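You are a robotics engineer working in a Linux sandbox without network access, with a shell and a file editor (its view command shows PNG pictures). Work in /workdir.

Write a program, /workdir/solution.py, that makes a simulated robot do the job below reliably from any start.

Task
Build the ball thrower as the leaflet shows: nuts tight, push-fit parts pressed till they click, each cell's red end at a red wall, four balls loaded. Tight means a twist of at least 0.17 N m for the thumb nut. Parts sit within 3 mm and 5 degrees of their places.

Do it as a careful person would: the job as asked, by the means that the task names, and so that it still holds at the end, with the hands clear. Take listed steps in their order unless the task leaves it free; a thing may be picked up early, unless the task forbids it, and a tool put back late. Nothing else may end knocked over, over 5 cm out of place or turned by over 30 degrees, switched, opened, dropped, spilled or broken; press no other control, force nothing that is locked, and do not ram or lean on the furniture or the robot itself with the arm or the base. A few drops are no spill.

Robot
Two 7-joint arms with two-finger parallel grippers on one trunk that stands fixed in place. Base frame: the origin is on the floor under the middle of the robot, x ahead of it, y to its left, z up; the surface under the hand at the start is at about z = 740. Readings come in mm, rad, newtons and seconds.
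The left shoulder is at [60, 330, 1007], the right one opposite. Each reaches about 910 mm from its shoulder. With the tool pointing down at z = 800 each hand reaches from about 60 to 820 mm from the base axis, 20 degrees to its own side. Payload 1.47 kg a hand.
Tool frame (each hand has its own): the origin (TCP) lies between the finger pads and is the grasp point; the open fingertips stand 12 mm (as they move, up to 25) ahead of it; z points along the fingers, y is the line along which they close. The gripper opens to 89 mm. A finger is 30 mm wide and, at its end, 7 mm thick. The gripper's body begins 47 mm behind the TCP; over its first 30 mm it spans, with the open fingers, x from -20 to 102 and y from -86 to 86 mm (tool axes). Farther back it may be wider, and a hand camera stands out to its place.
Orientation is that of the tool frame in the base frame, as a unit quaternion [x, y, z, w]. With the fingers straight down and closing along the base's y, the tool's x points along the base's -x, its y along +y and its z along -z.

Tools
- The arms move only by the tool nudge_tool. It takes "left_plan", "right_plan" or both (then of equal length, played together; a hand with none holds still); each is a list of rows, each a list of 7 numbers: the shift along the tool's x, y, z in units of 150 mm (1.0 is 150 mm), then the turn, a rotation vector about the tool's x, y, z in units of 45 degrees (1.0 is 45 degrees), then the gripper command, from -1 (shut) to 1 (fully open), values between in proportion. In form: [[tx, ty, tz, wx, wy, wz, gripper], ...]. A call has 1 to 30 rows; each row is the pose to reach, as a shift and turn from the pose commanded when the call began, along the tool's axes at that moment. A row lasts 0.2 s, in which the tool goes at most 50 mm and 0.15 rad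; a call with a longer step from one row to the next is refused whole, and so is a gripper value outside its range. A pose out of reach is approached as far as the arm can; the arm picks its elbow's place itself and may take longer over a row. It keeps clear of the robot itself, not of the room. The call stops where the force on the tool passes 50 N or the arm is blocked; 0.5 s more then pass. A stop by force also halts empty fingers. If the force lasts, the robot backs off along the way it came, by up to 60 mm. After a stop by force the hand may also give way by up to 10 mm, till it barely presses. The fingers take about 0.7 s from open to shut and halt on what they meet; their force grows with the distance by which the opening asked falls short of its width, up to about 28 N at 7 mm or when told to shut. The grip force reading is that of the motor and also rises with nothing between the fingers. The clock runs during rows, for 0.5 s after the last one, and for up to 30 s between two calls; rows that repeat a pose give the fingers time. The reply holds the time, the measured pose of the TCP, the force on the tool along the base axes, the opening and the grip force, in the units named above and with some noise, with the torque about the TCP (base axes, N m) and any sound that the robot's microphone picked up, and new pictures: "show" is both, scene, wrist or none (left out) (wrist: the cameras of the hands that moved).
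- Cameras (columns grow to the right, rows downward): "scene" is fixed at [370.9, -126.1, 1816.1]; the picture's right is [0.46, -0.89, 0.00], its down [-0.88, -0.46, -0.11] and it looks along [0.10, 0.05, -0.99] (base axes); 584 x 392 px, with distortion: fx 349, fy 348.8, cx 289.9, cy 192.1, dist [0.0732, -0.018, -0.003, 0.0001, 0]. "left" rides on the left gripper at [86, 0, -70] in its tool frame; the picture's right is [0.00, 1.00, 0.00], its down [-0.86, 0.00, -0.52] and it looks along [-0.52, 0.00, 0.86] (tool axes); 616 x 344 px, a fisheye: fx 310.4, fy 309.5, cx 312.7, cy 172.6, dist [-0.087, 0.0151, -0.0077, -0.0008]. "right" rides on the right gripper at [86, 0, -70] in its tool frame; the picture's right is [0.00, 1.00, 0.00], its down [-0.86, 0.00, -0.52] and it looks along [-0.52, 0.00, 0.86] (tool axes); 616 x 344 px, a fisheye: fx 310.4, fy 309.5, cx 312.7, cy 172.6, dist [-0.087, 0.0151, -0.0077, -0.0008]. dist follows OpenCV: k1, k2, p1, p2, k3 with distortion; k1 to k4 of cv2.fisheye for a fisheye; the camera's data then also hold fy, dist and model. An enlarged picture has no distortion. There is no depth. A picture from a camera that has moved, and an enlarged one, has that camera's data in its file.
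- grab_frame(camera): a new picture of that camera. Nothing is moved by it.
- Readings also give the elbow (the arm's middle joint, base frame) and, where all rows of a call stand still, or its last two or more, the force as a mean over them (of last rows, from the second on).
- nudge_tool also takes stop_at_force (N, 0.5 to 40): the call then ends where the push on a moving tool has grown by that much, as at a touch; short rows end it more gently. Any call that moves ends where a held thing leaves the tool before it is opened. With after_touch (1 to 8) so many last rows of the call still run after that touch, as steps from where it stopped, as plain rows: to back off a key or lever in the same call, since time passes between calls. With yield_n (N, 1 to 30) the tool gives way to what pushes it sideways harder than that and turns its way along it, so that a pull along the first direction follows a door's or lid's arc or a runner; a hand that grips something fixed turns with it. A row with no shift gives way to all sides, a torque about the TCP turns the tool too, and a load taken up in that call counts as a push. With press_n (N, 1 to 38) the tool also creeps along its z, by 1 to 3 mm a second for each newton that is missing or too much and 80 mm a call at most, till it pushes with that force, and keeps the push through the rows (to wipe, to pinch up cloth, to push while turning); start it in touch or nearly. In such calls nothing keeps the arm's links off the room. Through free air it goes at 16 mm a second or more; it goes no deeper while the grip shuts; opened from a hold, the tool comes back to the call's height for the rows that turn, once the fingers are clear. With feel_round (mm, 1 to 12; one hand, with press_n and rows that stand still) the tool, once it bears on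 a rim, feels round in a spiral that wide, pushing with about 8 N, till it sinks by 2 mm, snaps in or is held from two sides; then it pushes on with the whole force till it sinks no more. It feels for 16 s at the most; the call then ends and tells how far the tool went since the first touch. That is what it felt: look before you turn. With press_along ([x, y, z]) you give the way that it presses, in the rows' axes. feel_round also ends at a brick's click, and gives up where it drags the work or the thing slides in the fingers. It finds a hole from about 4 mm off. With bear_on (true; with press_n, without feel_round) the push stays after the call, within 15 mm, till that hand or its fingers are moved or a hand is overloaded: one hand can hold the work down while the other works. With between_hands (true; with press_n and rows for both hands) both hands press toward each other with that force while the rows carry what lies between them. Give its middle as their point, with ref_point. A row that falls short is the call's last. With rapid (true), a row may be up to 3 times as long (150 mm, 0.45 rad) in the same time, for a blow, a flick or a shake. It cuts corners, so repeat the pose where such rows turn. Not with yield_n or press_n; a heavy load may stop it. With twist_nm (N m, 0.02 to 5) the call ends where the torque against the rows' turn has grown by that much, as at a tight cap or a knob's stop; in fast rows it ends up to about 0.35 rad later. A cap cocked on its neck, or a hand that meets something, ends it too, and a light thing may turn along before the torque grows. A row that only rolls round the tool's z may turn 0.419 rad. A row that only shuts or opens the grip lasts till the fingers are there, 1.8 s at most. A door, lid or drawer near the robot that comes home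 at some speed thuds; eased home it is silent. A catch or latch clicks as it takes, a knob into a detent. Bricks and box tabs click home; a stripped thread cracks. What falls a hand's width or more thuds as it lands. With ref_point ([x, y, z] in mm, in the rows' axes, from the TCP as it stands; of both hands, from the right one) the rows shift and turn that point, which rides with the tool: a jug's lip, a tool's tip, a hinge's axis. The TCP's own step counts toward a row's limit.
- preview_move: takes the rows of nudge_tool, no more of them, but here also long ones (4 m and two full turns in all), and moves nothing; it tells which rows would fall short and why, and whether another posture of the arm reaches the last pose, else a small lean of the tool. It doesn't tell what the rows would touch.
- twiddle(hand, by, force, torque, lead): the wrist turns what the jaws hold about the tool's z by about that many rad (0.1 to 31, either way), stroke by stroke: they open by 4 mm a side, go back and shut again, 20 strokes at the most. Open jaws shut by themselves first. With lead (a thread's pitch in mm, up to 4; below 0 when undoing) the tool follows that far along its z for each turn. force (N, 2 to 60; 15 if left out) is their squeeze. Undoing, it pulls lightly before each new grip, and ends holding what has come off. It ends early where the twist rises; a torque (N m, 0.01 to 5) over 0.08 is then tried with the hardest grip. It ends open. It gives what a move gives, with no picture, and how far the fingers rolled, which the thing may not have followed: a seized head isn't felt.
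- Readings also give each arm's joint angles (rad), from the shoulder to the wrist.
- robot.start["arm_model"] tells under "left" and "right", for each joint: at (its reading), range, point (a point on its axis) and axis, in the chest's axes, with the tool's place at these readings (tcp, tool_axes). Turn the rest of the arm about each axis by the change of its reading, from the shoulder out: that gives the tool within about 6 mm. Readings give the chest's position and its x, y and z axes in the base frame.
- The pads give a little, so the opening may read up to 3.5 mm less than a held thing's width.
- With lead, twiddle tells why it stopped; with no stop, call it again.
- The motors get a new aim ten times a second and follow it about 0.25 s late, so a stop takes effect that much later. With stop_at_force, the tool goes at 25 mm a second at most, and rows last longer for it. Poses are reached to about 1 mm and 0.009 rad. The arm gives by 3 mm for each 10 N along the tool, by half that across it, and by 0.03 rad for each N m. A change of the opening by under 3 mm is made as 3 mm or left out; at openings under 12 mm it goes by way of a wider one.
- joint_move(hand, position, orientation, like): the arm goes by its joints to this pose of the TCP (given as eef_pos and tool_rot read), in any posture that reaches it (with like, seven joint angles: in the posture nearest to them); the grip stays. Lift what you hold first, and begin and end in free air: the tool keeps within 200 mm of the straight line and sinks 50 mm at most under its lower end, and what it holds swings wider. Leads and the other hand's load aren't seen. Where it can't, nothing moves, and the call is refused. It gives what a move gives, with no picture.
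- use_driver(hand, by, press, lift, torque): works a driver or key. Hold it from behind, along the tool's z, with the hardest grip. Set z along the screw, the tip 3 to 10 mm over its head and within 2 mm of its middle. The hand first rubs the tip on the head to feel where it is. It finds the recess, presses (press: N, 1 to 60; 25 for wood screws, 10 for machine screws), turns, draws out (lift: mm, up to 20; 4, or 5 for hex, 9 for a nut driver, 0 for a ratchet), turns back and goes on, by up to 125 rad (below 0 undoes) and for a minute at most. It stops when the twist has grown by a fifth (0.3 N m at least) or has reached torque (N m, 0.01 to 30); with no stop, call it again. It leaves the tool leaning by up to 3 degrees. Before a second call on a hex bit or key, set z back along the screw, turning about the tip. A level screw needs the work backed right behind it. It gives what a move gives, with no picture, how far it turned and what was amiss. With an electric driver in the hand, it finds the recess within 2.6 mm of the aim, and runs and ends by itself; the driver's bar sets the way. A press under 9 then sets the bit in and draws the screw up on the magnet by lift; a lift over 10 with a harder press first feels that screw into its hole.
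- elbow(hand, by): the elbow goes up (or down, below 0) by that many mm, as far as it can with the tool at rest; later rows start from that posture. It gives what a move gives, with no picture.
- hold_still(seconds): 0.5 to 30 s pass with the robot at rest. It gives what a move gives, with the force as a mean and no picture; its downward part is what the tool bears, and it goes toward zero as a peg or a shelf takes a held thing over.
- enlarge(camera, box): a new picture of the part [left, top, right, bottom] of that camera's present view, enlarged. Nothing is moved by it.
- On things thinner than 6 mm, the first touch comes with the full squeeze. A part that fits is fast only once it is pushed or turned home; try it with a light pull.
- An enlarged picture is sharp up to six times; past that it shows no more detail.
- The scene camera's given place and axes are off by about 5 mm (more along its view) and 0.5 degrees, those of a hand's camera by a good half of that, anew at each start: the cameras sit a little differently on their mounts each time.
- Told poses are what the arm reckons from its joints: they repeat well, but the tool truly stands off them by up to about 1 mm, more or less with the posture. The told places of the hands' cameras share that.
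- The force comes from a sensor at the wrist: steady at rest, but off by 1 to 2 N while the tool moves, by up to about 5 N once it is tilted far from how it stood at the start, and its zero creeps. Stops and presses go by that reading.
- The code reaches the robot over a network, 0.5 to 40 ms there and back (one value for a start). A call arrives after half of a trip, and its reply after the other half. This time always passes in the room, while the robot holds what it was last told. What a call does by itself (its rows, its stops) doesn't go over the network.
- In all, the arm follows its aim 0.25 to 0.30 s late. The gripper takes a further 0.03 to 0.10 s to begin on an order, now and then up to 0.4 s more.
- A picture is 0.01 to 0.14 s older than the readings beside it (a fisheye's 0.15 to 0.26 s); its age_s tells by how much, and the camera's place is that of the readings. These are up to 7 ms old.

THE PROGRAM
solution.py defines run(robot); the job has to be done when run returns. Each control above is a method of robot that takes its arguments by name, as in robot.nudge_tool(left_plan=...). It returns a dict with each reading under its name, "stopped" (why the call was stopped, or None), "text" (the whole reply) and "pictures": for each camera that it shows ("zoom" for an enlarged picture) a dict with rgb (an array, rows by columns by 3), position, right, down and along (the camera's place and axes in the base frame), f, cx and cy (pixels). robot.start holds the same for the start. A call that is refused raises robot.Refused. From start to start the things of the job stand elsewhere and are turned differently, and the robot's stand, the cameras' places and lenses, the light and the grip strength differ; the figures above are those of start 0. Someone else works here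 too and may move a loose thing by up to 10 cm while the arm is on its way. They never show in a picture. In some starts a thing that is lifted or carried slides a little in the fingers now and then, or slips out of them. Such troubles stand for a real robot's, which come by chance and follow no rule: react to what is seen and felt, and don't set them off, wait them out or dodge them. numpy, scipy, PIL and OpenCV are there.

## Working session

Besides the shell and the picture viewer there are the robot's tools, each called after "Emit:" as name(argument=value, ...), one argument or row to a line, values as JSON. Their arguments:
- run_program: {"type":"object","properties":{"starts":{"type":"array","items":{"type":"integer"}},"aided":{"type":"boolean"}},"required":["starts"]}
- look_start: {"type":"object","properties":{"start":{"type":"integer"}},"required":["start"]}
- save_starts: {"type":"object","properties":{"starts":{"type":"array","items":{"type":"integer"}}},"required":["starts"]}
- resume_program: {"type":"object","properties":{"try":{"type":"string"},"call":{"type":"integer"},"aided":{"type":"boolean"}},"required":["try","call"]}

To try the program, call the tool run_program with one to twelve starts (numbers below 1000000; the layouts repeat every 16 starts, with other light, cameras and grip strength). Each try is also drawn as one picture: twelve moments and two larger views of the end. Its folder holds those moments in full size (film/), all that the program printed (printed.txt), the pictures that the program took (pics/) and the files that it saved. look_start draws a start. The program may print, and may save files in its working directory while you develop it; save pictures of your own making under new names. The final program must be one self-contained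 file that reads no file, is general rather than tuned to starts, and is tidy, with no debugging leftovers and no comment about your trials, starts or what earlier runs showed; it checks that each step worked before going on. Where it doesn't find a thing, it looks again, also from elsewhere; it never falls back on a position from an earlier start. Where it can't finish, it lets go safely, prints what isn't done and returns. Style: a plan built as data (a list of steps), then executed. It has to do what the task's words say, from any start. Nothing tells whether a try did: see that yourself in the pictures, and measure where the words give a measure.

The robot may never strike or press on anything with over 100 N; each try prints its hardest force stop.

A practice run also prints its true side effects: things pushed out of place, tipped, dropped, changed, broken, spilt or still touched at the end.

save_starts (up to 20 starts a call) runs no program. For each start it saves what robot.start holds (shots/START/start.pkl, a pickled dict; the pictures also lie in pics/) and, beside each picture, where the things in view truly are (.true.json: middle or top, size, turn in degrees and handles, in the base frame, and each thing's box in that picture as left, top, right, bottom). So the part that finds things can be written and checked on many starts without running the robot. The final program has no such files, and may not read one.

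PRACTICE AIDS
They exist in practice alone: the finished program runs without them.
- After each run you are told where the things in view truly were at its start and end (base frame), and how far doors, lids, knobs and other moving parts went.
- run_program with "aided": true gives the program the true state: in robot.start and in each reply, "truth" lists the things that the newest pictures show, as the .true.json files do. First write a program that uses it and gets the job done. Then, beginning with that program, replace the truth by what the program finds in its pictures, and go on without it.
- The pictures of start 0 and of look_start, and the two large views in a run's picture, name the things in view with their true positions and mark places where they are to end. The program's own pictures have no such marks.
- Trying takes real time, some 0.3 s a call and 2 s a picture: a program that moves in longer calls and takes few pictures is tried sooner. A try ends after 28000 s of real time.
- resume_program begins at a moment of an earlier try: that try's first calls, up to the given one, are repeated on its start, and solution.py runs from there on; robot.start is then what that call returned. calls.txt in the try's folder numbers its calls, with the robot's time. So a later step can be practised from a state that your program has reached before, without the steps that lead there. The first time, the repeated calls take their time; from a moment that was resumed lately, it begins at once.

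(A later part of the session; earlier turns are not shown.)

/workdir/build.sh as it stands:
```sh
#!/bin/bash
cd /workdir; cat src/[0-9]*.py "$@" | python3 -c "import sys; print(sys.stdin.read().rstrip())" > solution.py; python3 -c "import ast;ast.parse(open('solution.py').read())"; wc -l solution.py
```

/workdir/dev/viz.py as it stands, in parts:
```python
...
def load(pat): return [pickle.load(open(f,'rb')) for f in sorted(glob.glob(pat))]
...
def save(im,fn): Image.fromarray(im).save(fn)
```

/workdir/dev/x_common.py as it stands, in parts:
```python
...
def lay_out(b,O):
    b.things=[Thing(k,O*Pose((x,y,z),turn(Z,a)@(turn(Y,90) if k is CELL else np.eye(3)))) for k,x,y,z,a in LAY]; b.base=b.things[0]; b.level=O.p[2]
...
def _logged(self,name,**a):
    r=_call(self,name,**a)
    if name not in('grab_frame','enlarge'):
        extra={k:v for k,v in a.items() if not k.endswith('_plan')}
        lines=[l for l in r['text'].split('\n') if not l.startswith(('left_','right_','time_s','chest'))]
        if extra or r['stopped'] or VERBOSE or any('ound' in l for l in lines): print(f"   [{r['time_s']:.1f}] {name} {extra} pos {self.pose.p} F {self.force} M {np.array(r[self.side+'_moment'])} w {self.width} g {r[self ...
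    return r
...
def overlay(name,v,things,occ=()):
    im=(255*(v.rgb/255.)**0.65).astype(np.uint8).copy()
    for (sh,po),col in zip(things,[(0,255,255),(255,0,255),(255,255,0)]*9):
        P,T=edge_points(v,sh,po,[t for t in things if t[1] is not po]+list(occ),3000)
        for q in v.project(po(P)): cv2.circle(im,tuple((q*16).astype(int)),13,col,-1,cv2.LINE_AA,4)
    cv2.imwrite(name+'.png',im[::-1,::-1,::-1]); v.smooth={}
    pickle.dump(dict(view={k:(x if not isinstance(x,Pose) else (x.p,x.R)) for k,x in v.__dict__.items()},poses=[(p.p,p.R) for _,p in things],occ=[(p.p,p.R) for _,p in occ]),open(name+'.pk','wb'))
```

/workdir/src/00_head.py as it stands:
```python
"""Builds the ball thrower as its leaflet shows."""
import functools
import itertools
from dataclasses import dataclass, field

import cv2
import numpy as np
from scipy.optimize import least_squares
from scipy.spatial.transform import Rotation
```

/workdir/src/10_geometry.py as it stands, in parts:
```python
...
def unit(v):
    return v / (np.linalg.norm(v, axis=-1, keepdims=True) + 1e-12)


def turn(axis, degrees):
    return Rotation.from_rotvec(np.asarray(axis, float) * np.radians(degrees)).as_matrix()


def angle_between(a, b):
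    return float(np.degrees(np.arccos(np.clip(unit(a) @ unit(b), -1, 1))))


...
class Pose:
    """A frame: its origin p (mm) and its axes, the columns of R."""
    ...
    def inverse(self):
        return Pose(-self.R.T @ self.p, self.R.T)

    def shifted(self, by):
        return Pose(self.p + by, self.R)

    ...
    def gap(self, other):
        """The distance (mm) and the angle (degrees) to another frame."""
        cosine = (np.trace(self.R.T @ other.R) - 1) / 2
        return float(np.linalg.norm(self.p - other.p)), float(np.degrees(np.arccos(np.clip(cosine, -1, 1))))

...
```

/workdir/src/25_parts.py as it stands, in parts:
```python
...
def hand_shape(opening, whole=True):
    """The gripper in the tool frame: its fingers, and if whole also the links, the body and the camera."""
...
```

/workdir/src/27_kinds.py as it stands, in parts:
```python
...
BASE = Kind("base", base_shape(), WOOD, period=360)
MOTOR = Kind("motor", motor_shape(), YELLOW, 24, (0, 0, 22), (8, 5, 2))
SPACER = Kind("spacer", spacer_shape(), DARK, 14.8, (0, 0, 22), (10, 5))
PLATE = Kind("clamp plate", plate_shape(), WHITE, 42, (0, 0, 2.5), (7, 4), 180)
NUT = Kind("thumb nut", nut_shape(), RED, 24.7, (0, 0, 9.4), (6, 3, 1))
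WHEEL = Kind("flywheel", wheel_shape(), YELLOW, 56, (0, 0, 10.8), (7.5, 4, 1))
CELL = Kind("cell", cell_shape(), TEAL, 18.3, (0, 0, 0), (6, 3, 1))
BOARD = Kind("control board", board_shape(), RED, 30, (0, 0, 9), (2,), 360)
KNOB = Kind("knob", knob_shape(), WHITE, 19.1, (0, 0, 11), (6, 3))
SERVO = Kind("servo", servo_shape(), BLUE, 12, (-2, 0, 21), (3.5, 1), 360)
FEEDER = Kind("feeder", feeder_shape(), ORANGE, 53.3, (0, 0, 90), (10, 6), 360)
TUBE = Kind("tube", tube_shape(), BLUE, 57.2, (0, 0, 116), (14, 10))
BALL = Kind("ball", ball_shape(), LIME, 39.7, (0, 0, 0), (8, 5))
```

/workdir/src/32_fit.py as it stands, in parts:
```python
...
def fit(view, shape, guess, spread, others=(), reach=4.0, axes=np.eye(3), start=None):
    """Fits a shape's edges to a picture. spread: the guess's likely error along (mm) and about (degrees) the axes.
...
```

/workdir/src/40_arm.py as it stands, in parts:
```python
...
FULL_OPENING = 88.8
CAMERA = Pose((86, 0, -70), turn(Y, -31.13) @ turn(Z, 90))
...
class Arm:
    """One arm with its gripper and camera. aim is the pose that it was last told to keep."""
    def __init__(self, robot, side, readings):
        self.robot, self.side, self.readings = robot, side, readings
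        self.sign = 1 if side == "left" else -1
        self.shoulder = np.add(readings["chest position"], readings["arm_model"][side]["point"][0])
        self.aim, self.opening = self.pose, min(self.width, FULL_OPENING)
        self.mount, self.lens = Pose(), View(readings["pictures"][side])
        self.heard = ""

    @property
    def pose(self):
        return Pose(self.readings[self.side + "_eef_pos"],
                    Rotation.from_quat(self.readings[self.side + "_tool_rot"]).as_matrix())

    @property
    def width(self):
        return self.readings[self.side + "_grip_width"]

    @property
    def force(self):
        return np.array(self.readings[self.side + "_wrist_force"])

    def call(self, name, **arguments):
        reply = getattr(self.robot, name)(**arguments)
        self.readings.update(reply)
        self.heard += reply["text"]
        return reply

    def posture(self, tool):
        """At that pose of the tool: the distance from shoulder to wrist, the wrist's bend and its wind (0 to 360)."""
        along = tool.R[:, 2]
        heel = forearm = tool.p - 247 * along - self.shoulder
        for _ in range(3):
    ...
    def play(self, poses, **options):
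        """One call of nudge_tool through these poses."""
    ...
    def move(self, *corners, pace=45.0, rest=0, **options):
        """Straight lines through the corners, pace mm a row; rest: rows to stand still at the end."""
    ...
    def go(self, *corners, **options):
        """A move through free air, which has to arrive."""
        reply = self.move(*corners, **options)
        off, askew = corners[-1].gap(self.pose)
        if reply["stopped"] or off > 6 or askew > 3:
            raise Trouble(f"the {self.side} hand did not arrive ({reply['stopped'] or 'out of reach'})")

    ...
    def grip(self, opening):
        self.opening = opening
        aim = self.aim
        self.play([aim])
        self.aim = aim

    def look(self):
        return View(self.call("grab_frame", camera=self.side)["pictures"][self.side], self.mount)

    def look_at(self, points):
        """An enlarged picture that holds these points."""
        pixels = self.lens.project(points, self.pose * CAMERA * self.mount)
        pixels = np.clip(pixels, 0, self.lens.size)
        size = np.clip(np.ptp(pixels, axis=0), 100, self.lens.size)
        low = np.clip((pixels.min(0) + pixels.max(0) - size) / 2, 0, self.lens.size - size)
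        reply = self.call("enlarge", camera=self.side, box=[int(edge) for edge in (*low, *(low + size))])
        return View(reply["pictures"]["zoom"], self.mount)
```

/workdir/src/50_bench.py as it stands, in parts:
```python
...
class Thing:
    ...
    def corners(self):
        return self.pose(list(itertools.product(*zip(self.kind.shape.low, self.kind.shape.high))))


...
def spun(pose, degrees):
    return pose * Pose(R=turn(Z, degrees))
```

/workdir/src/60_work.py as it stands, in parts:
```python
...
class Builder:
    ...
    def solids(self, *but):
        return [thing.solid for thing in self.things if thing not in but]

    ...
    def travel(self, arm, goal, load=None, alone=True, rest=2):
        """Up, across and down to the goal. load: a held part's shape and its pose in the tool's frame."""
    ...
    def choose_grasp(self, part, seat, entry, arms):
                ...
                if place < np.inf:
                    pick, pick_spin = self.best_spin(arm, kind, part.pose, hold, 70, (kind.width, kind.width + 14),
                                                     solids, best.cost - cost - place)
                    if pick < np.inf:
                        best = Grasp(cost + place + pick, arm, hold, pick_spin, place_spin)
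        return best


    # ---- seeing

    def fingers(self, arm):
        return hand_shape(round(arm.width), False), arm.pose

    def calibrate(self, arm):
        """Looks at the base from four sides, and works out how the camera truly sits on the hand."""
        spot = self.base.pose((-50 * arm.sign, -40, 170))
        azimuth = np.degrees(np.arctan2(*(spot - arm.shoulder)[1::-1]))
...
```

```bash
cd /workdir && python3 - <<'E'
p='src/60_work.py'; s=open(p).read()
s=s[:s.index('    # ---- seeing')]
open(p,'w').write(s)
p='src/00_head.py'; s=open(p).read()
s=s.replace("from scipy.optimize import least_squares\n","")
open(p,'w').write(s)
p='src/40_arm.py'; s=open(p).read()
s=s.replace('''    def look(self):
''','''    @property
    def fingers(self):
        return hand_shape(round(self.width), False), self.pose

    def calibrate(self, view):
        """Finds the open fingers in a picture, which tells where the camera truly sits. True if they were found."""
        view.camera = view.told
        tool = view.told * CAMERA.inverse()
        seen, support = fit(view, hand_shape(FULL_OPENING, False), tool, (3, 3, 3, 0.3, 0.3, 0.3), reach=9, axes=tool.R)
        if support > 0.4:
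            self.mount = Pose((tool.p - seen.p) @ view.told.R)
        view.camera = view.told * self.mount
        return support > 0.4

    def look(self):
''')
s=s.replace("size = np.clip(np.ptp(pixels, axis=0), 100, self.lens.size)","size = np.clip(np.ptp(pixels, axis=0), 90, 300)")
open(p,'w').write(s)
E
cat >> dev/x_common.py <<'E'
import base64
CALLS=[0]
_logged2=Arm.call
def _counted(self,name,**a):
    CALLS[0]+=1; return _logged2(self,name,**a)
Arm.call=_counted
KN={k.name:k for k in list(globals().values()) if isinstance(k,Kind)}
def dump_state(b,step):
    pp=lambda p:(p.p,p.R)
    S=dict(calls=CALLS[0],step=step,level=b.level,things=[(t.kind.name,pp(t.pose),t.fitted) for t in b.things],
           arms=[(pp(a.mount),pp(a.aim),a.opening) for a in b.arms])
    pickle.dump(S,open(f'state{step:02d}.pk','wb')); print(f'=== step {step} after call {CALLS[0]} t={b.arms[0].readings["time_s"]}')
def load_state(robot,blob):
    S,start=pickle.loads(base64.b64decode(blob)); start['pictures']={k:{**v,'rgb':np.zeros((344,616,3),np.uint8)} for k,v in start['pictures'].items()}
    robot.start={**start,**{k:v for k,v in robot.start.items() if k!='pictures'}}
    b=Builder(robot); b.level=S['level']; b.things=[Thing(KN[n],Pose(*p),f) for n,p,f in S['things']]; b.base=b.things[0]; CALLS[0]=S['calls']
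    for a,(m,aim,o) in zip(b.arms,S['arms']): a.mount,a.aim,a.opening=Pose(*m),Pose(*aim),o
    return b,S['step']
BLOB=None
E
sed -i "s/if not l.startswith(('left_','right_','time_s','chest'))/if not l.startswith(('left_','right_','time_s','chest')) and 'joints allow' not in l/" dev/x_common.py
cat > dev/mkresume.py <<'E'
import sys,pickle,base64,glob
run,step=sys.argv[1],int(sys.argv[2])
S=pickle.load(open(f'/workdir/runs/{run}/state{step:02d}.pk','rb')); st=pickle.load(open('/workdir/shots/0/start.pkl','rb'))
st=dict(arm_model=st['arm_model'],pictures={k:{a:b for a,b in v.items() if a!='rgb'} for k,v in st['pictures'].items()},**{'chest position':st['chest position']})
open('/workdir/dev/x_blob.py','w').write('BLOB=%r\n'%base64.b64encode(pickle.dumps((S,st))))
print('resume',run,'call',S['calls'])
E
cat > dev/x2.py <<'E'
P=lambda x,y,z,R=np.eye(3):Pose((x,y,z),R)
SEATS=[(MOTOR,P(47.5,-50,18),11,6),(MOTOR,P(-47.5,-50,18),11,6),(SPACER,P(96,-50,18),47,0),(SPACER,P(-96,-50,18),47,0),(PLATE,P(0,-50,48.7),36,0),(NUT,P(96,-50,54),11,0),(NUT,P(-96,-50,54),11,0),
(WHEEL,P(-47.5,-50,68),16,25),(WHEEL,P(47.5,-50,68),16,25),(CELL,P(-78,16,28.7,turn(Y,90)),17,25),(CELL,P(-78,56,28.7,turn(Y,90)),17,25),(BOARD,P(78,38,18),6,25),(KNOB,P(88,38,36.5),12,20),(SERVO,P(0,61.5,35.5),16,20),(FEEDER,P(0,6,18),9,25),(TUBE,P(0,6,106),10,20)]+[(BALL,P(0,6,240),0,0)]*4
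def pad(t,m): 
    c=t.corners; return c+m*unit(c-c.mean(0))
def upright_to(pose,seat,kind):
    if kind.period: return min((spun(seat,a) for a in range(0,360,kind.period)),key=lambda s:s.gap(pose)[1])
    rel=seat.R.T@pose.R
    return spun(seat,np.degrees(np.arctan2(rel[1,0]-rel[0,1],rel[0,0]+rel[1,1])))
def one(b,k):
    kind,seat,entry,press=SEATS[k]; tag=f's{k:02d}'
    part=next(t for t in b.things if t.kind is kind and not t.fitted)
    g=b.choose_grasp(part,b.base.pose*seat,entry,b.arms); arm=g.arm
    part.pose=spun(part.pose,g.pick_spin); tool=part.pose*g.hold
    print(kind.name,arm.side,'cost',g.cost,'lean',angle_between(tool.R[:,2],-Z))
    arm.opening=min(kind.width+14,FULL_OPENING)
    rise=part.corners[:,2].max()+15-tool(hand_shape(round(arm.opening)).points)[:,2].min()
    b.travel(arm,tool.shifted(rise*Z))
    v=arm.look_at(pad(part,12)); occ=[arm.fingers]+b.solids(part)
    pose,q=fit(v,kind.shape,part.pose,(3,3,0.3,0.2,0.2,2),occ); print(' lying',rel(pose,part.pose),round(q,2)); part.pose=pose
    overlay(tag+'a',v,[part.solid],occ)
    tool=part.pose*g.hold
    arm.move(tool,pace=5,stop_at_force=6)
    arm.grip(0); held=arm.pose.inverse()*part.pose; held.p[1]=0 
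    print(' width',arm.width,'F',arm.force,'held',held.p,'t',arm.readings['time_s'])
    S=spun(b.base.pose*seat,g.place_spin); b.things.remove(part)
    b.travel(arm,S.shifted((entry+6)*Z)*held.inverse(),load=(kind.shape,held)); 
    def measure(name):
        nonlocal held
        part.pose=arm.pose*held
        v=arm.look_at(np.vstack([pad(part,15),S.p+[[45,45,0],[-45,-45,0],[45,-45,0],[-45,45,0]]])); occ=[arm.fingers]+b.solids(b.base)
        base,qb=fit(v,BASE.shape,b.base.pose,(2,2,1.5,.3,.3,.5),occ+[part.solid])
        pose,q=fit(v,kind.shape,part.pose,(1.5,.5,.6,.5,1.2,.5),occ+[(BASE.shape,base)],axes=arm.pose.R)
        T=upright_to(pose,base*seat,kind)
        print(' ',name,'base',rel(base,b.base.pose),round(qb,2),'held moved',rel(pose,arm.pose*Pose(held.p,held.R)),round(q,2),'| part-seat',base.R.T@(pose.p-T.p),rel(pose,T)[3:],'w',arm.width)
        overlay(tag+name,v,[(BASE.shape,base),(kind.shape,pose)],occ)
        held=arm.pose.inverse()*pose
        return T
    T=measure('b'); goal=T*held.inverse()
    if goal.shifted((entry+6)*Z).gap(arm.pose)[0]>1.5: arm.go(goal.shifted((entry+10)*Z),goal.shifted((entry+4)*Z),pace=6)
    if kind is not BALL:
        arm.move(goal.shifted((entry+2)*Z),goal.shifted(-2*Z),pace=3,stop_at_force=4)
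        print('  after touch: off',b.base.pose.R.T@(arm.pose.p-goal.p))
        if press:
            for f in ([press] if press<10 else [press/2,press]):
                arm.play([arm.aim]*8,press_n=f,press_along=list(arm.aim.R.T@-Z)); print('  after press: off',b.base.pose.R.T@(arm.pose.p-goal.p))
            arm.move(arm.pose.shifted(press*0.3*Z*0),rest=1)
        if kind is NUT:
            for _ in range(2):
                arm.call('twiddle',hand=arm.side,by=25,torque=0.25,lead=1.0); arm.aim=arm.pose
                print('  after twiddle: off',b.base.pose.R.T@(arm.pose.p-goal.p))
            arm.opening=kind.width+8
        else: measure('c')
    arm.grip(kind.width+8); here=arm.aim
    arm.move(here.shifted(35*Z),pace=15,rest=2)
    part.pose=T; part.fitted=True
    if kind is not BALL:
        b.things.append(part)
        v=arm.look_at(np.vstack([pad(part,15),S.p+[[45,45,0],[-45,-45,0],[45,-45,0],[-45,45,0]]])); occ=[arm.fingers]+b.solids(b.base,part)
        base,qb=fit(v,BASE.shape,b.base.pose,(2,2,1.5,.3,.3,.5),occ+[part.solid]); T=upright_to(T,base*seat,kind)
        pose,q=fit(v,kind.shape,T,(.5,.5,4,1,1,1),occ+[(BASE.shape,base)],reach=6)
        print('  final base',rel(base,b.base.pose),round(qb,2),'part-seat',base.R.T@(pose.p-T.p),rel(pose,T)[3:],round(q,2))
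        overlay(tag+'d',v,[(BASE.shape,base),(kind.shape,pose)],occ)
        part.pose=b.base.pose*base.inverse()*pose
def run(robot):
    if BLOB: b,first=load_state(robot,BLOB)
    else:
        b=Builder(robot); lay_out(b,Pose((513.66,-47.26,748),turn(Z,-88.33))); first=0
        for a in b.arms: print(a.calibrate(a.lens),a.mount.p)
    for k in range(first,LAST):
        dump_state(b,k); t=time.time(); one(b,k); print('  real',round(time.time()-t))
    dump_state(b,LAST)
LAST=7
E
./build.sh dev/x_common.py dev/x2.py
```

```text
916 solution.py
```

Emit:
run_program(
  starts=[0],
)

```text
start 0: the program ran to its end; ended at 401 s after 91 calls; force stops 0; side effects: none; picture: runs/010_start0/film.png
truly, at the start (base frame, mm): thrower base middle [514.0, -47.0, 781.0], turned -88.0 degrees; clamp plate middle [554.0, -216.0, 760.0], turned 2.0 degrees; motor middle [514.0, 123.0, 781.0], turned -88.0 degrees; spacer middle [449.0, 121.0, 764.0], turned -88.0 degrees; motor middle [512.0, 183.0, 781.0], turned -88.0 degrees; spacer middle [447.0, 176.0, 764.0], turned -88.0 degrees; practice ball middle [589.0, 276.0, 768.0], turned -88.0 degrees; practice ball middle [591.0, 206.0, 768.0], turned -88.0 degrees; practice ball middle [659.0, 278.0, 768.0], turned -88.0 degrees; practice ball middle [661.0, 208.0, 768.0], turned -88.0 degrees; thumb nut middle [450.0, 242.0, 755.0], turned -88.0 degrees; flywheel middle [676.0, -287.0, 759.0], turned -88.0 degrees; lithium cell middle [469.0, -378.0, 757.0], turned -88.0 degrees; thumb nut middle [449.0, 302.0, 755.0], turned -88.0 degrees; flywheel middle [679.0, -377.0, 759.0], turned -88.0 degrees; lithium cell middle [524.0, -377.0, 757.0], turned -88.0 degrees
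truly, at the end (base frame, mm): thrower base middle [510.0, -47.0, 781.0], turned -89.0 degrees; clamp plate middle [461.0, -46.0, 800.0], turned 90.0 degrees; motor middle [461.0, -94.0, 799.0], turned -126.0 degrees; spacer middle [462.0, -143.0, 782.0], turned -105.0 degrees; motor middle [460.0, 0.0, 799.0], turned -93.0 degrees; spacer middle [460.0, 49.0, 782.0], turned -104.0 degrees; practice ball middle [589.0, 276.0, 768.0], turned -88.0 degrees; practice ball middle [591.0, 206.0, 768.0], turned -88.0 degrees; practice ball middle [659.0, 278.0, 768.0], turned -88.0 degrees; practice ball middle [661.0, 208.0, 768.0], turned -88.0 degrees; thumb nut middle [461.0, -143.0, 810.0], turned 158.0 degrees; flywheel middle [676.0, -287.0, 759.0], turned -88.0 degrees; lithium cell middle [469.0, -378.0, 757.0], turned -88.0 degrees; thumb nut middle [459.0, 49.0, 811.0], turned 153.0 degrees; flywheel middle [679.0, -377.0, 759.0], turned -88.0 degrees; lithium cell middle [524.0, -377.0, 757.0], turned -88.0 degrees
0.71 -0.75 -0.12 -0.15] 0.6 held moved [ 0.7  -0.01 -0.42  0.28 -0.77  0.  ] 0.66 | part-seat [-0.53  1.19 15.48] [ 0.08 -1.21 -0.  ] w 24.0
   [137.0] nudge_tool {'stop_at_force': 4} pos [ 465.8 -144.5  836.8] F [-0.2  0.2  0.5] M [-0.06 -0.06 -0.01] w 24.0 g 27.6 | stopped in row 6 (left hand): the force on the tool changed by as much as was asked; the commanded pose now lies on the row's line, as far along as the tool got
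  after touch: off [-0.49  0.23  4.95]
   [198.7] twiddle {'hand': 'left', 'by': 25, 'torque': 0.25, 'lead': 1.0} pos [ 464.2 -144.8  834.8] F [0.3 0.2 0.1] M [-0.03  0.04  0.  ] w 36.5 g 0.1 | fingers rolled: 16.406 / strokes: 6
  after twiddle: off [-0.23 -1.38  2.95]
   [259.4] twiddle {'hand': 'left', 'by': 25, 'torque': 0.25, 'lead': 1.0} pos [ 461.9 -144.8  834.5] F [-0.1  0.1 -0.2] M [-0.03 -0.01  0.  ] w 35.1 g 0.1 | fingers rolled: 16.057 / strokes: 6
  after twiddle: off [-0.3  -3.68  2.65]
  final base [ 0.37 -2.61  0.03 -0.46 -0.01 -1.48] 0.68 part-seat [-0.27 -0.55  2.02] [-0.29 -0.2  -0.  ] 0.72
  real 229
=== step 6 after call 79 t=262.3
thumb nut left cost 2.8402784828108603 lean 0.00011459665254114654
 lying [-0.86  1.84  1.14 -0.17  0.14 -0.02] 0.78
   [270.2] nudge_tool {'stop_at_force': 6} pos [448.4 300.  775.8] F [ 0.3  0.  -0.1] M [-0.01  0.06  0.  ] w 38.3 g 0.0 | 
 width 24.0 F [ 0.3  0.  -0.1] held [ 0.13  0.   26.56] t 271.2
  b base [ 0.62 -2.56 -0.29 -0.33 -0.03 -1.36] 0.55 held moved [ 0.44 -0.19  0.22 -1.38 -0.16 -0.  ] 0.68 | part-seat [ 0.46  0.63 16.53] [-1.81 -0.34  0.  ] w 24.0
   [276.2] nudge_tool {'stop_at_force': 4} pos [461.4  47.1 839.6] F [-0.5  0.   0.1] M [0.01 0.01 0.  ] w 24.0 g 27.4 | stopped in row 5 (left hand): the force on the tool changed by as much as was asked; the commanded pose now lies on the row's line, as far along as the tool got
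  after touch: off [ 0.23  0.15 11.33]
   [338.5] twiddle {'hand': 'left', 'by': 25, 'torque': 0.25, 'lead': 1.0} pos [460.1  47.6 838.5] F [ 0.4  0.2 -0.2] M [-0.03  0.06  0.01] w 36.5 g 0.0 | fingers rolled: 17.104 / strokes: 6
  after twiddle: off [-0.31 -1.14 10.23]
   [398.4] twiddle {'hand': 'left', 'by': 25, 'torque': 0.25, 'lead': 1.0} pos [459.4  47.8 837.7] F [-0.5  0.  -0.2] M [-0.01 -0.07  0.  ] w 35.1 g 0.1 | fingers rolled: 15.708 / strokes: 6
  after twiddle: off [-0.53 -1.83  9.43]
  final base [-0.15 -4.5   0.17 -0.22  0.08 -1.36] 0.46 part-seat [-0.64 -0.4   2.41] [-0.06  0.03 -0.  ] 0.74
  real 249
=== step 7 after call 91 t=401.4
```

```bash
cd /workdir; cat runs/010_start0/printed.txt
```

```text
True [-0.12  1.46 -3.57]
True [ 1.65 -0.39  1.13]
=== step 0 after call 0 t=0.0
motor left cost 3.7320610938905965 lean 0.00011459665254114654
 lying [-1.17  0.72  1.13 -0.03  0.02 -0.02] 0.69
   [14.6] nudge_tool {'stop_at_force': 6} pos [513.1 122.6 787.2] F [ 0.   0.4 -0.1] M [-0.06  0.    0.01] w 38.3 g 0.1 | 
 width 24.3 F [-0.3  0.1 -0.1] held [ 0.11  0.   38.97] t 15.6
  b base [-0.37  0.4  -0.97 -0.34  0.17  0.07] 0.36 held moved [ 0.44 -0.07 -0.11 -0.01 -0.   -0.  ] 0.63 | part-seat [ 0.53  0.22 18.35] [-0.63 -0.21  0.  ] w 24.3
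   [20.3] nudge_tool {'stop_at_force': 4} pos [465.2 -96.6 817.9] F [-0.2  0.4 -0.3] M [-0.04  0.07  0.01] w 24.3 g 27.5 | stopped in row 4 (left hand): the force on the tool changed by as much as was asked; the commanded pose now lies on the row's line, as far along as the tool got
  after touch: off [ 0.49 -0.33 13.64]
   [22.5] nudge_tool {'press_n': 6, 'press_along': [np.float64(-0.005648767559820488), np.float64(-0.002850405742446625), np.float64(0.9999799831057412)]} pos [465.1 -96.7 817.8] F [-2.5  2.5  4.8] M [0.02 0.09 0.02] w 24.3 g 27.8 | 
  after press: off [ 0.59 -0.43 13.54]
  c base [-0.51  0.57 -0.97 -0.15  0.21  0.11] 0.36 held moved [ 0.12  0.1   0.08 -0.   -0.06 -0.  ] 0.64 | part-seat [ 0.69 -0.56 13.71] [-0.14  0.08 -0.  ] w 24.3
  final base [-0.26  0.06 -0.42  0.19 -0.05 -0.28] 0.41 part-seat [ 0.88 -0.34 -5.14] [-2.24 -0.57  0.01] 0.18
  real 38
=== step 1 after call 14 t=26.6
motor left cost 3.524596185329924 lean 0.00011459665254114654
 lying [-1.35  0.4   1.35 -0.04  0.06 -0.03] 0.65
   [38.4] nudge_tool {'stop_at_force': 6} pos [511.9 183.1 787.1] F [-0.1 -0.1 -0.4] M [ 0.   -0.03  0.01] w 38.1 g 0.1 | 
 width 24.0 F [ 0.1  0.2 -0.3] held [ 0.18  0.   37.75] t 39.4
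  b base [-0.47  0.46 -1.48 -0.15  0.12 -0.13] 0.45 held moved [-0.51  0.01 -0.77  0.06 -0.12 -0.  ] 0.6 | part-seat [ 0.48 -1.56 17.13] [-0.16 -0.13 -0.  ] w 24.0
   [44.9] nudge_tool {'stop_at_force': 4} pos [463.3  -1.  816.8] F [-0.2  0.2  0. ] M [0.01 0.03 0.01] w 24.0 g 27.8 | stopped in row 3 (left hand): the force on the tool changed by as much as was asked; the commanded pose now lies on the row's line, as far along as the tool got
  after touch: off [ 0.49 -0.45 13.54]
   [47.0] nudge_tool {'press_n': 6, 'press_along': [np.float64(-0.0008364742809172797), np.float64(-0.004394491676780734), np.float64(0.9999899943267831)]} pos [463.3  -1.  816.7] F [-3.1  1.4  4.3] M [0.02 0.09 0.  ] w 24.0 g 28.2 | 
  after press: off [ 0.49 -0.45 13.44]
  c base [-0.32  0.75 -1.44 -0.13  0.12 -0.08] 0.44 held moved [-0.24 -0.13  0.1  -0.05  0.21  0.  ] 0.61 | part-seat [ 0.66 -0.73 13.41] [-0.2   0.09 -0.  ] w 24.0
  final base [-0.35  0.8  -1.62 -0.17  0.2  -0.06] 0.47 part-seat [ 0.69 -1.44  2.5 ] [-0.24  0.03 -0.  ] 0.62
  real 35
=== step 2 after call 28 t=51.2
spacer right cost 3.352628364135997 lean 0.00011459665254114654
 lying [-1.09 -0.1   1.34 -0.27  0.07 -0.06] 0.6
   [63.1] nudge_tool {'stop_at_force': 6} pos [450.1 121.  785.9] F [ 0.2 -0.1 -0.1] M [0.   0.03 0.01] w 28.9 g 0.0 | 
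 width 14.3 F [ 0.1 -0.1  0.2] held [ 1.33  0.   36.67] t 64.0
  b base [-0.01  0.22  0.28 -0.27  0.06 -0.11] 0.63 held moved [-0.68 -0.27  0.07  0.5  -0.07  0.  ] 0.56 | part-seat [ 0.55 -0.07 52.49] [ 0.62 -0.3  -0.  ] w 14.3
   [72.2] nudge_tool {'stop_at_force': 4} pos [ 469.2 -145.1  803.8] F [-0.2 -0.1  0.6] M [-0.01 -0.01  0.  ] w 14.3 g 28.4 | stopped in row 19 (right hand): the force on the tool changed by as much as was asked; the commanded pose now lies on the row's line, as far along as the tool got
  after touch: off [-0.53  0.5   0.8 ]
  c base [-0.26  0.48  0.14 -0.16  0.01 -0.13] 0.48 held moved [-0.08  0.05 -0.01  0.07 -0.01  0.  ] 0.49 | part-seat [-0.34  0.47  0.95] [ 0.24 -0.12 -0.  ] w 14.3
  final base [ 0.07  0.52  0.07 -0.16  0.02 -0.11] 0.59 part-seat [-0.    0.35  0.92] [-0.05 -0.15  0.  ] 0.79
  real 34
=== step 3 after call 40 t=74.9
spacer left cost 2.882238983528686 lean 0.00011459665254114654
 lying [-1.39  1.04  1.08 -0.3   0.16 -0.01] 0.69
   [83.8] nudge_tool {'stop_at_force': 6} pos [446.1 176.  785.6] F [0.  0.4 0.1] M [-0.06  0.    0.  ] w 29.2 g 0.1 | 
 width 14.9 F [-0.1  0.5  0. ] held [ 0.03  0.   36.42] t 84.7
  b base [-0.01 -0.08 -0.36 -0.34 -0.32 -0.3 ] 0.48 held moved [ 0.36 -0.07 -0.6   0.28  0.09 -0.  ] 0.55 | part-seat [-0.28 -0.7  53.47] [ 0.58 -0.13 -0.  ] w 14.9
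   [92.2] nudge_tool {'stop_at_force': 4} pos [461.   47.3 803.6] F [0.  0.8 0.6] M [-0.13 -0.02  0.  ] w 14.9 g 27.6 | stopped in row 19 (left hand): the force on the tool changed by as much as was asked; the commanded pose now lies on the row's line, as far along as the tool got
  after touch: off [ 0.39 -0.17  1.17]
  c base [-0.27  0.52 -0.8  -0.04 -0.21 -0.24] 0.5 held moved [-0.23  0.15 -0.14  0.53 -0.21  0.  ] 0.46 | part-seat [ 0.48 -0.89  1.56] [ 0.73  0.11 -0.  ] w 14.9
  final base [-0.4   0.52 -1.19  0.06 -0.1  -0.25] 0.57 part-seat [ 0.86 -0.76  2.11] [ 0.02  0.27 -0.  ] 0.72
  real 27
=== step 4 after call 52 t=94.9
clamp plate right cost 4.060203812418937 lean 0.00011459665254114654
 lying [ 0.12 -0.14 -0.6  -0.01  0.07 -0.01] 0.89
   [105.4] nudge_tool {'stop_at_force': 6} pos [ 553.9 -215.4  776.9] F [ 0.1  0.1 -0.2] M [-0.03  0.02  0.01] w 56.4 g 0.0 | 
 width 42.1 F [0.1 0.  0.1] held [-0.05  0.   19.5 ] t 107.2
  b base [-0.14  0.56 -0.31 -0.01  0.05 -0.04] 0.6 held moved [-0.31 -0.39  0.42  0.42 -0.14  0.03] 0.8 | part-seat [-0.58 -0.69 43.32] [ 0.27 -0.15 -0.2 ] w 42.1
   [116.6] nudge_tool {'stop_at_force': 4} pos [465.1 -48.6 816.6] F [0.1 0.4 0.3] M [-0.15  0.    0.01] w 42.1 g 27.5 | stopped in row 15 (right hand): the force on the tool changed by as much as was asked; the commanded pose now lies on the row's line, as far along as the tool got
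  after touch: off [-0.36  0.32  1.12]
  c base [-0.23  0.29  0.11 -0.05  0.17 -0.05] 0.66 held moved [-0.1  -0.04 -0.23 -0.18 -0.02  0.02] 0.78 | part-seat [-0.47  0.56  0.44] [-0.03 -0.12 -0.16] w 42.1
  final base [-0.35 -0.09  0.14 -0.27  0.12 -0.04] 0.62 part-seat [-0.47  0.49 -0.11] [ 0.1  -0.16 -0.22] 0.84
  real 29
=== step 5 after call 65 t=119.2
thumb nut left cost 3.400037322283767 lean 0.00011459665254114654
 lying [-0.47  1.88  1.35 -0.04  0.11 -0.03] 0.75
   [129.1] nudge_tool {'stop_at_force': 6} pos [449.  240.4 777.3] F [0.3 0.4 0.1] M [-0.06  0.04  0.  ] w 38.9 g 0.1 | 
 width 24.0 F [0.2 0.4 0.2] held [-0.32  0.   27.85] t 130.3
  b base [ 0.6  -1.04  0.71 -0.75 -0.12 -0.15] 0.6 held moved [ 0.7  -0.01 -0.42  0.28 -0.77  0.  ] 0.66 | part-seat [-0.53  1.19 15.48] [ 0.08 -1.21 -0.  ] w 24.0
   [137.0] nudge_tool {'stop_at_force': 4} pos [ 465.8 -144.5  836.8] F [-0.2  0.2  0.5] M [-0.06 -0.06 -0.01] w 24.0 g 27.6 | stopped in row 6 (left hand): the force on the tool changed by as much as was asked; the commanded pose now lies on the row's line, as far along as the tool got
  after touch: off [-0.49  0.23  4.95]
   [198.7] twiddle {'hand': 'left', 'by': 25, 'torque': 0.25, 'lead': 1.0} pos [ 464.2 -144.8  834.8] F [0.3 0.2 0.1] M [-0.03  0.04  0.  ] w 36.5 g 0.1 | fingers rolled: 16.406 / strokes: 6
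  after twiddle: off [-0.23 -1.38  2.95]
   [259.4] twiddle {'hand': 'left', 'by': 25, 'torque': 0.25, 'lead': 1.0} pos [ 461.9 -144.8  834.5] F [-0.1  0.1 -0.2] M [-0.03 -0.01  0.  ] w 35.1 g 0.1 | fingers rolled: 16.057 / strokes: 6
  after twiddle: off [-0.3  -3.68  2.65]
  final base [ 0.37 -2.61  0.03 -0.46 -0.01 -1.48] 0.68 part-seat [-0.27 -0.55  2.02] [-0.29 -0.2  -0.  ] 0.72
  real 229
=== step 6 after call 79 t=262.3
thumb nut left cost 2.8402784828108603 lean 0.00011459665254114654
 lying [-0.86  1.84  1.14 -0.17  0.14 -0.02] 0.78
   [270.2] nudge_tool {'stop_at_force': 6} pos [448.4 300.  775.8] F [ 0.3  0.  -0.1] M [-0.01  0.06  0.  ] w 38.3 g 0.0 | 
 width 24.0 F [ 0.3  0.  -0.1] held [ 0.13  0.   26.56] t 271.2
  b base [ 0.62 -2.56 -0.29 -0.33 -0.03 -1.36] 0.55 held moved [ 0.44 -0.19  0.22 -1.38 -0.16 -0.  ] 0.68 | part-seat [ 0.46  0.63 16.53] [-1.81 -0.34  0.  ] w 24.0
   [276.2] nudge_tool {'stop_at_force': 4} pos [461.4  47.1 839.6] F [-0.5  0.   0.1] M [0.01 0.01 0.  ] w 24.0 g 27.4 | stopped in row 5 (left hand): the force on the tool changed by as much as was asked; the commanded pose now lies on the row's line, as far along as the tool got
  after touch: off [ 0.23  0.15 11.33]
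   [338.5] twiddle {'hand': 'left', 'by': 25, 'torque': 0.25, 'lead': 1.0} pos [460.1  47.6 838.5] F [ 0.4  0.2 -0.2] M [-0.03  0.06  0.01] w 36.5 g 0.0 | fingers rolled: 17.104 / strokes: 6
  after twiddle: off [-0.31 -1.14 10.23]
   [398.4] twiddle {'hand': 'left', 'by': 25, 'torque': 0.25, 'lead': 1.0} pos [459.4  47.8 837.7] F [-0.5  0.  -0.2] M [-0.01 -0.07  0.  ] w 35.1 g 0.1 | fingers rolled: 15.708 / strokes: 6
  after twiddle: off [-0.53 -1.83  9.43]
  final base [-0.15 -4.5   0.17 -0.22  0.08 -1.36] 0.46 part-seat [-0.64 -0.4   2.41] [-0.06  0.03 -0.  ] 0.74
  real 249
=== step 7 after call 91 t=401.4
```

```bash
cd /workdir/runs/010_start0; cat > /workdir/dev/sh.py <<'E'
import sys,numpy as np
from PIL import Image,ImageDraw
cols=int(sys.argv[1]); size=int(sys.argv[2]); ims=[]
for f in sys.argv[3:]:
    im=Image.open(f).convert('RGB'); im.thumbnail((size,size)); c=Image.new('RGB',(size,im.size[1])); c.paste(im); ImageDraw.Draw(c).text((4,4),f[-22:],fill=(255,255,0)); ims.append(np.array(c))
h=max(i.shape[0] for i in ims); ims=[np.pad(i,((0,h-i.shape[0]),(0,0),(0,0))) for i in ims]; ims+=[np.zeros_like(ims[0])]*(-len(ims)%cols)
Image.fromarray(np.vstack([np.hstack(ims[i:i+cols]) for i in range(0,len(ims),cols)])).save('/tmp/o.png')
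E
python3 /workdir/dev/sh.py 3 600 s01a.png s01b.png s01d.png s03b.png s04b.png s05b.png s05d.png s06b.png s06d.png
```

```text
(no output)
```

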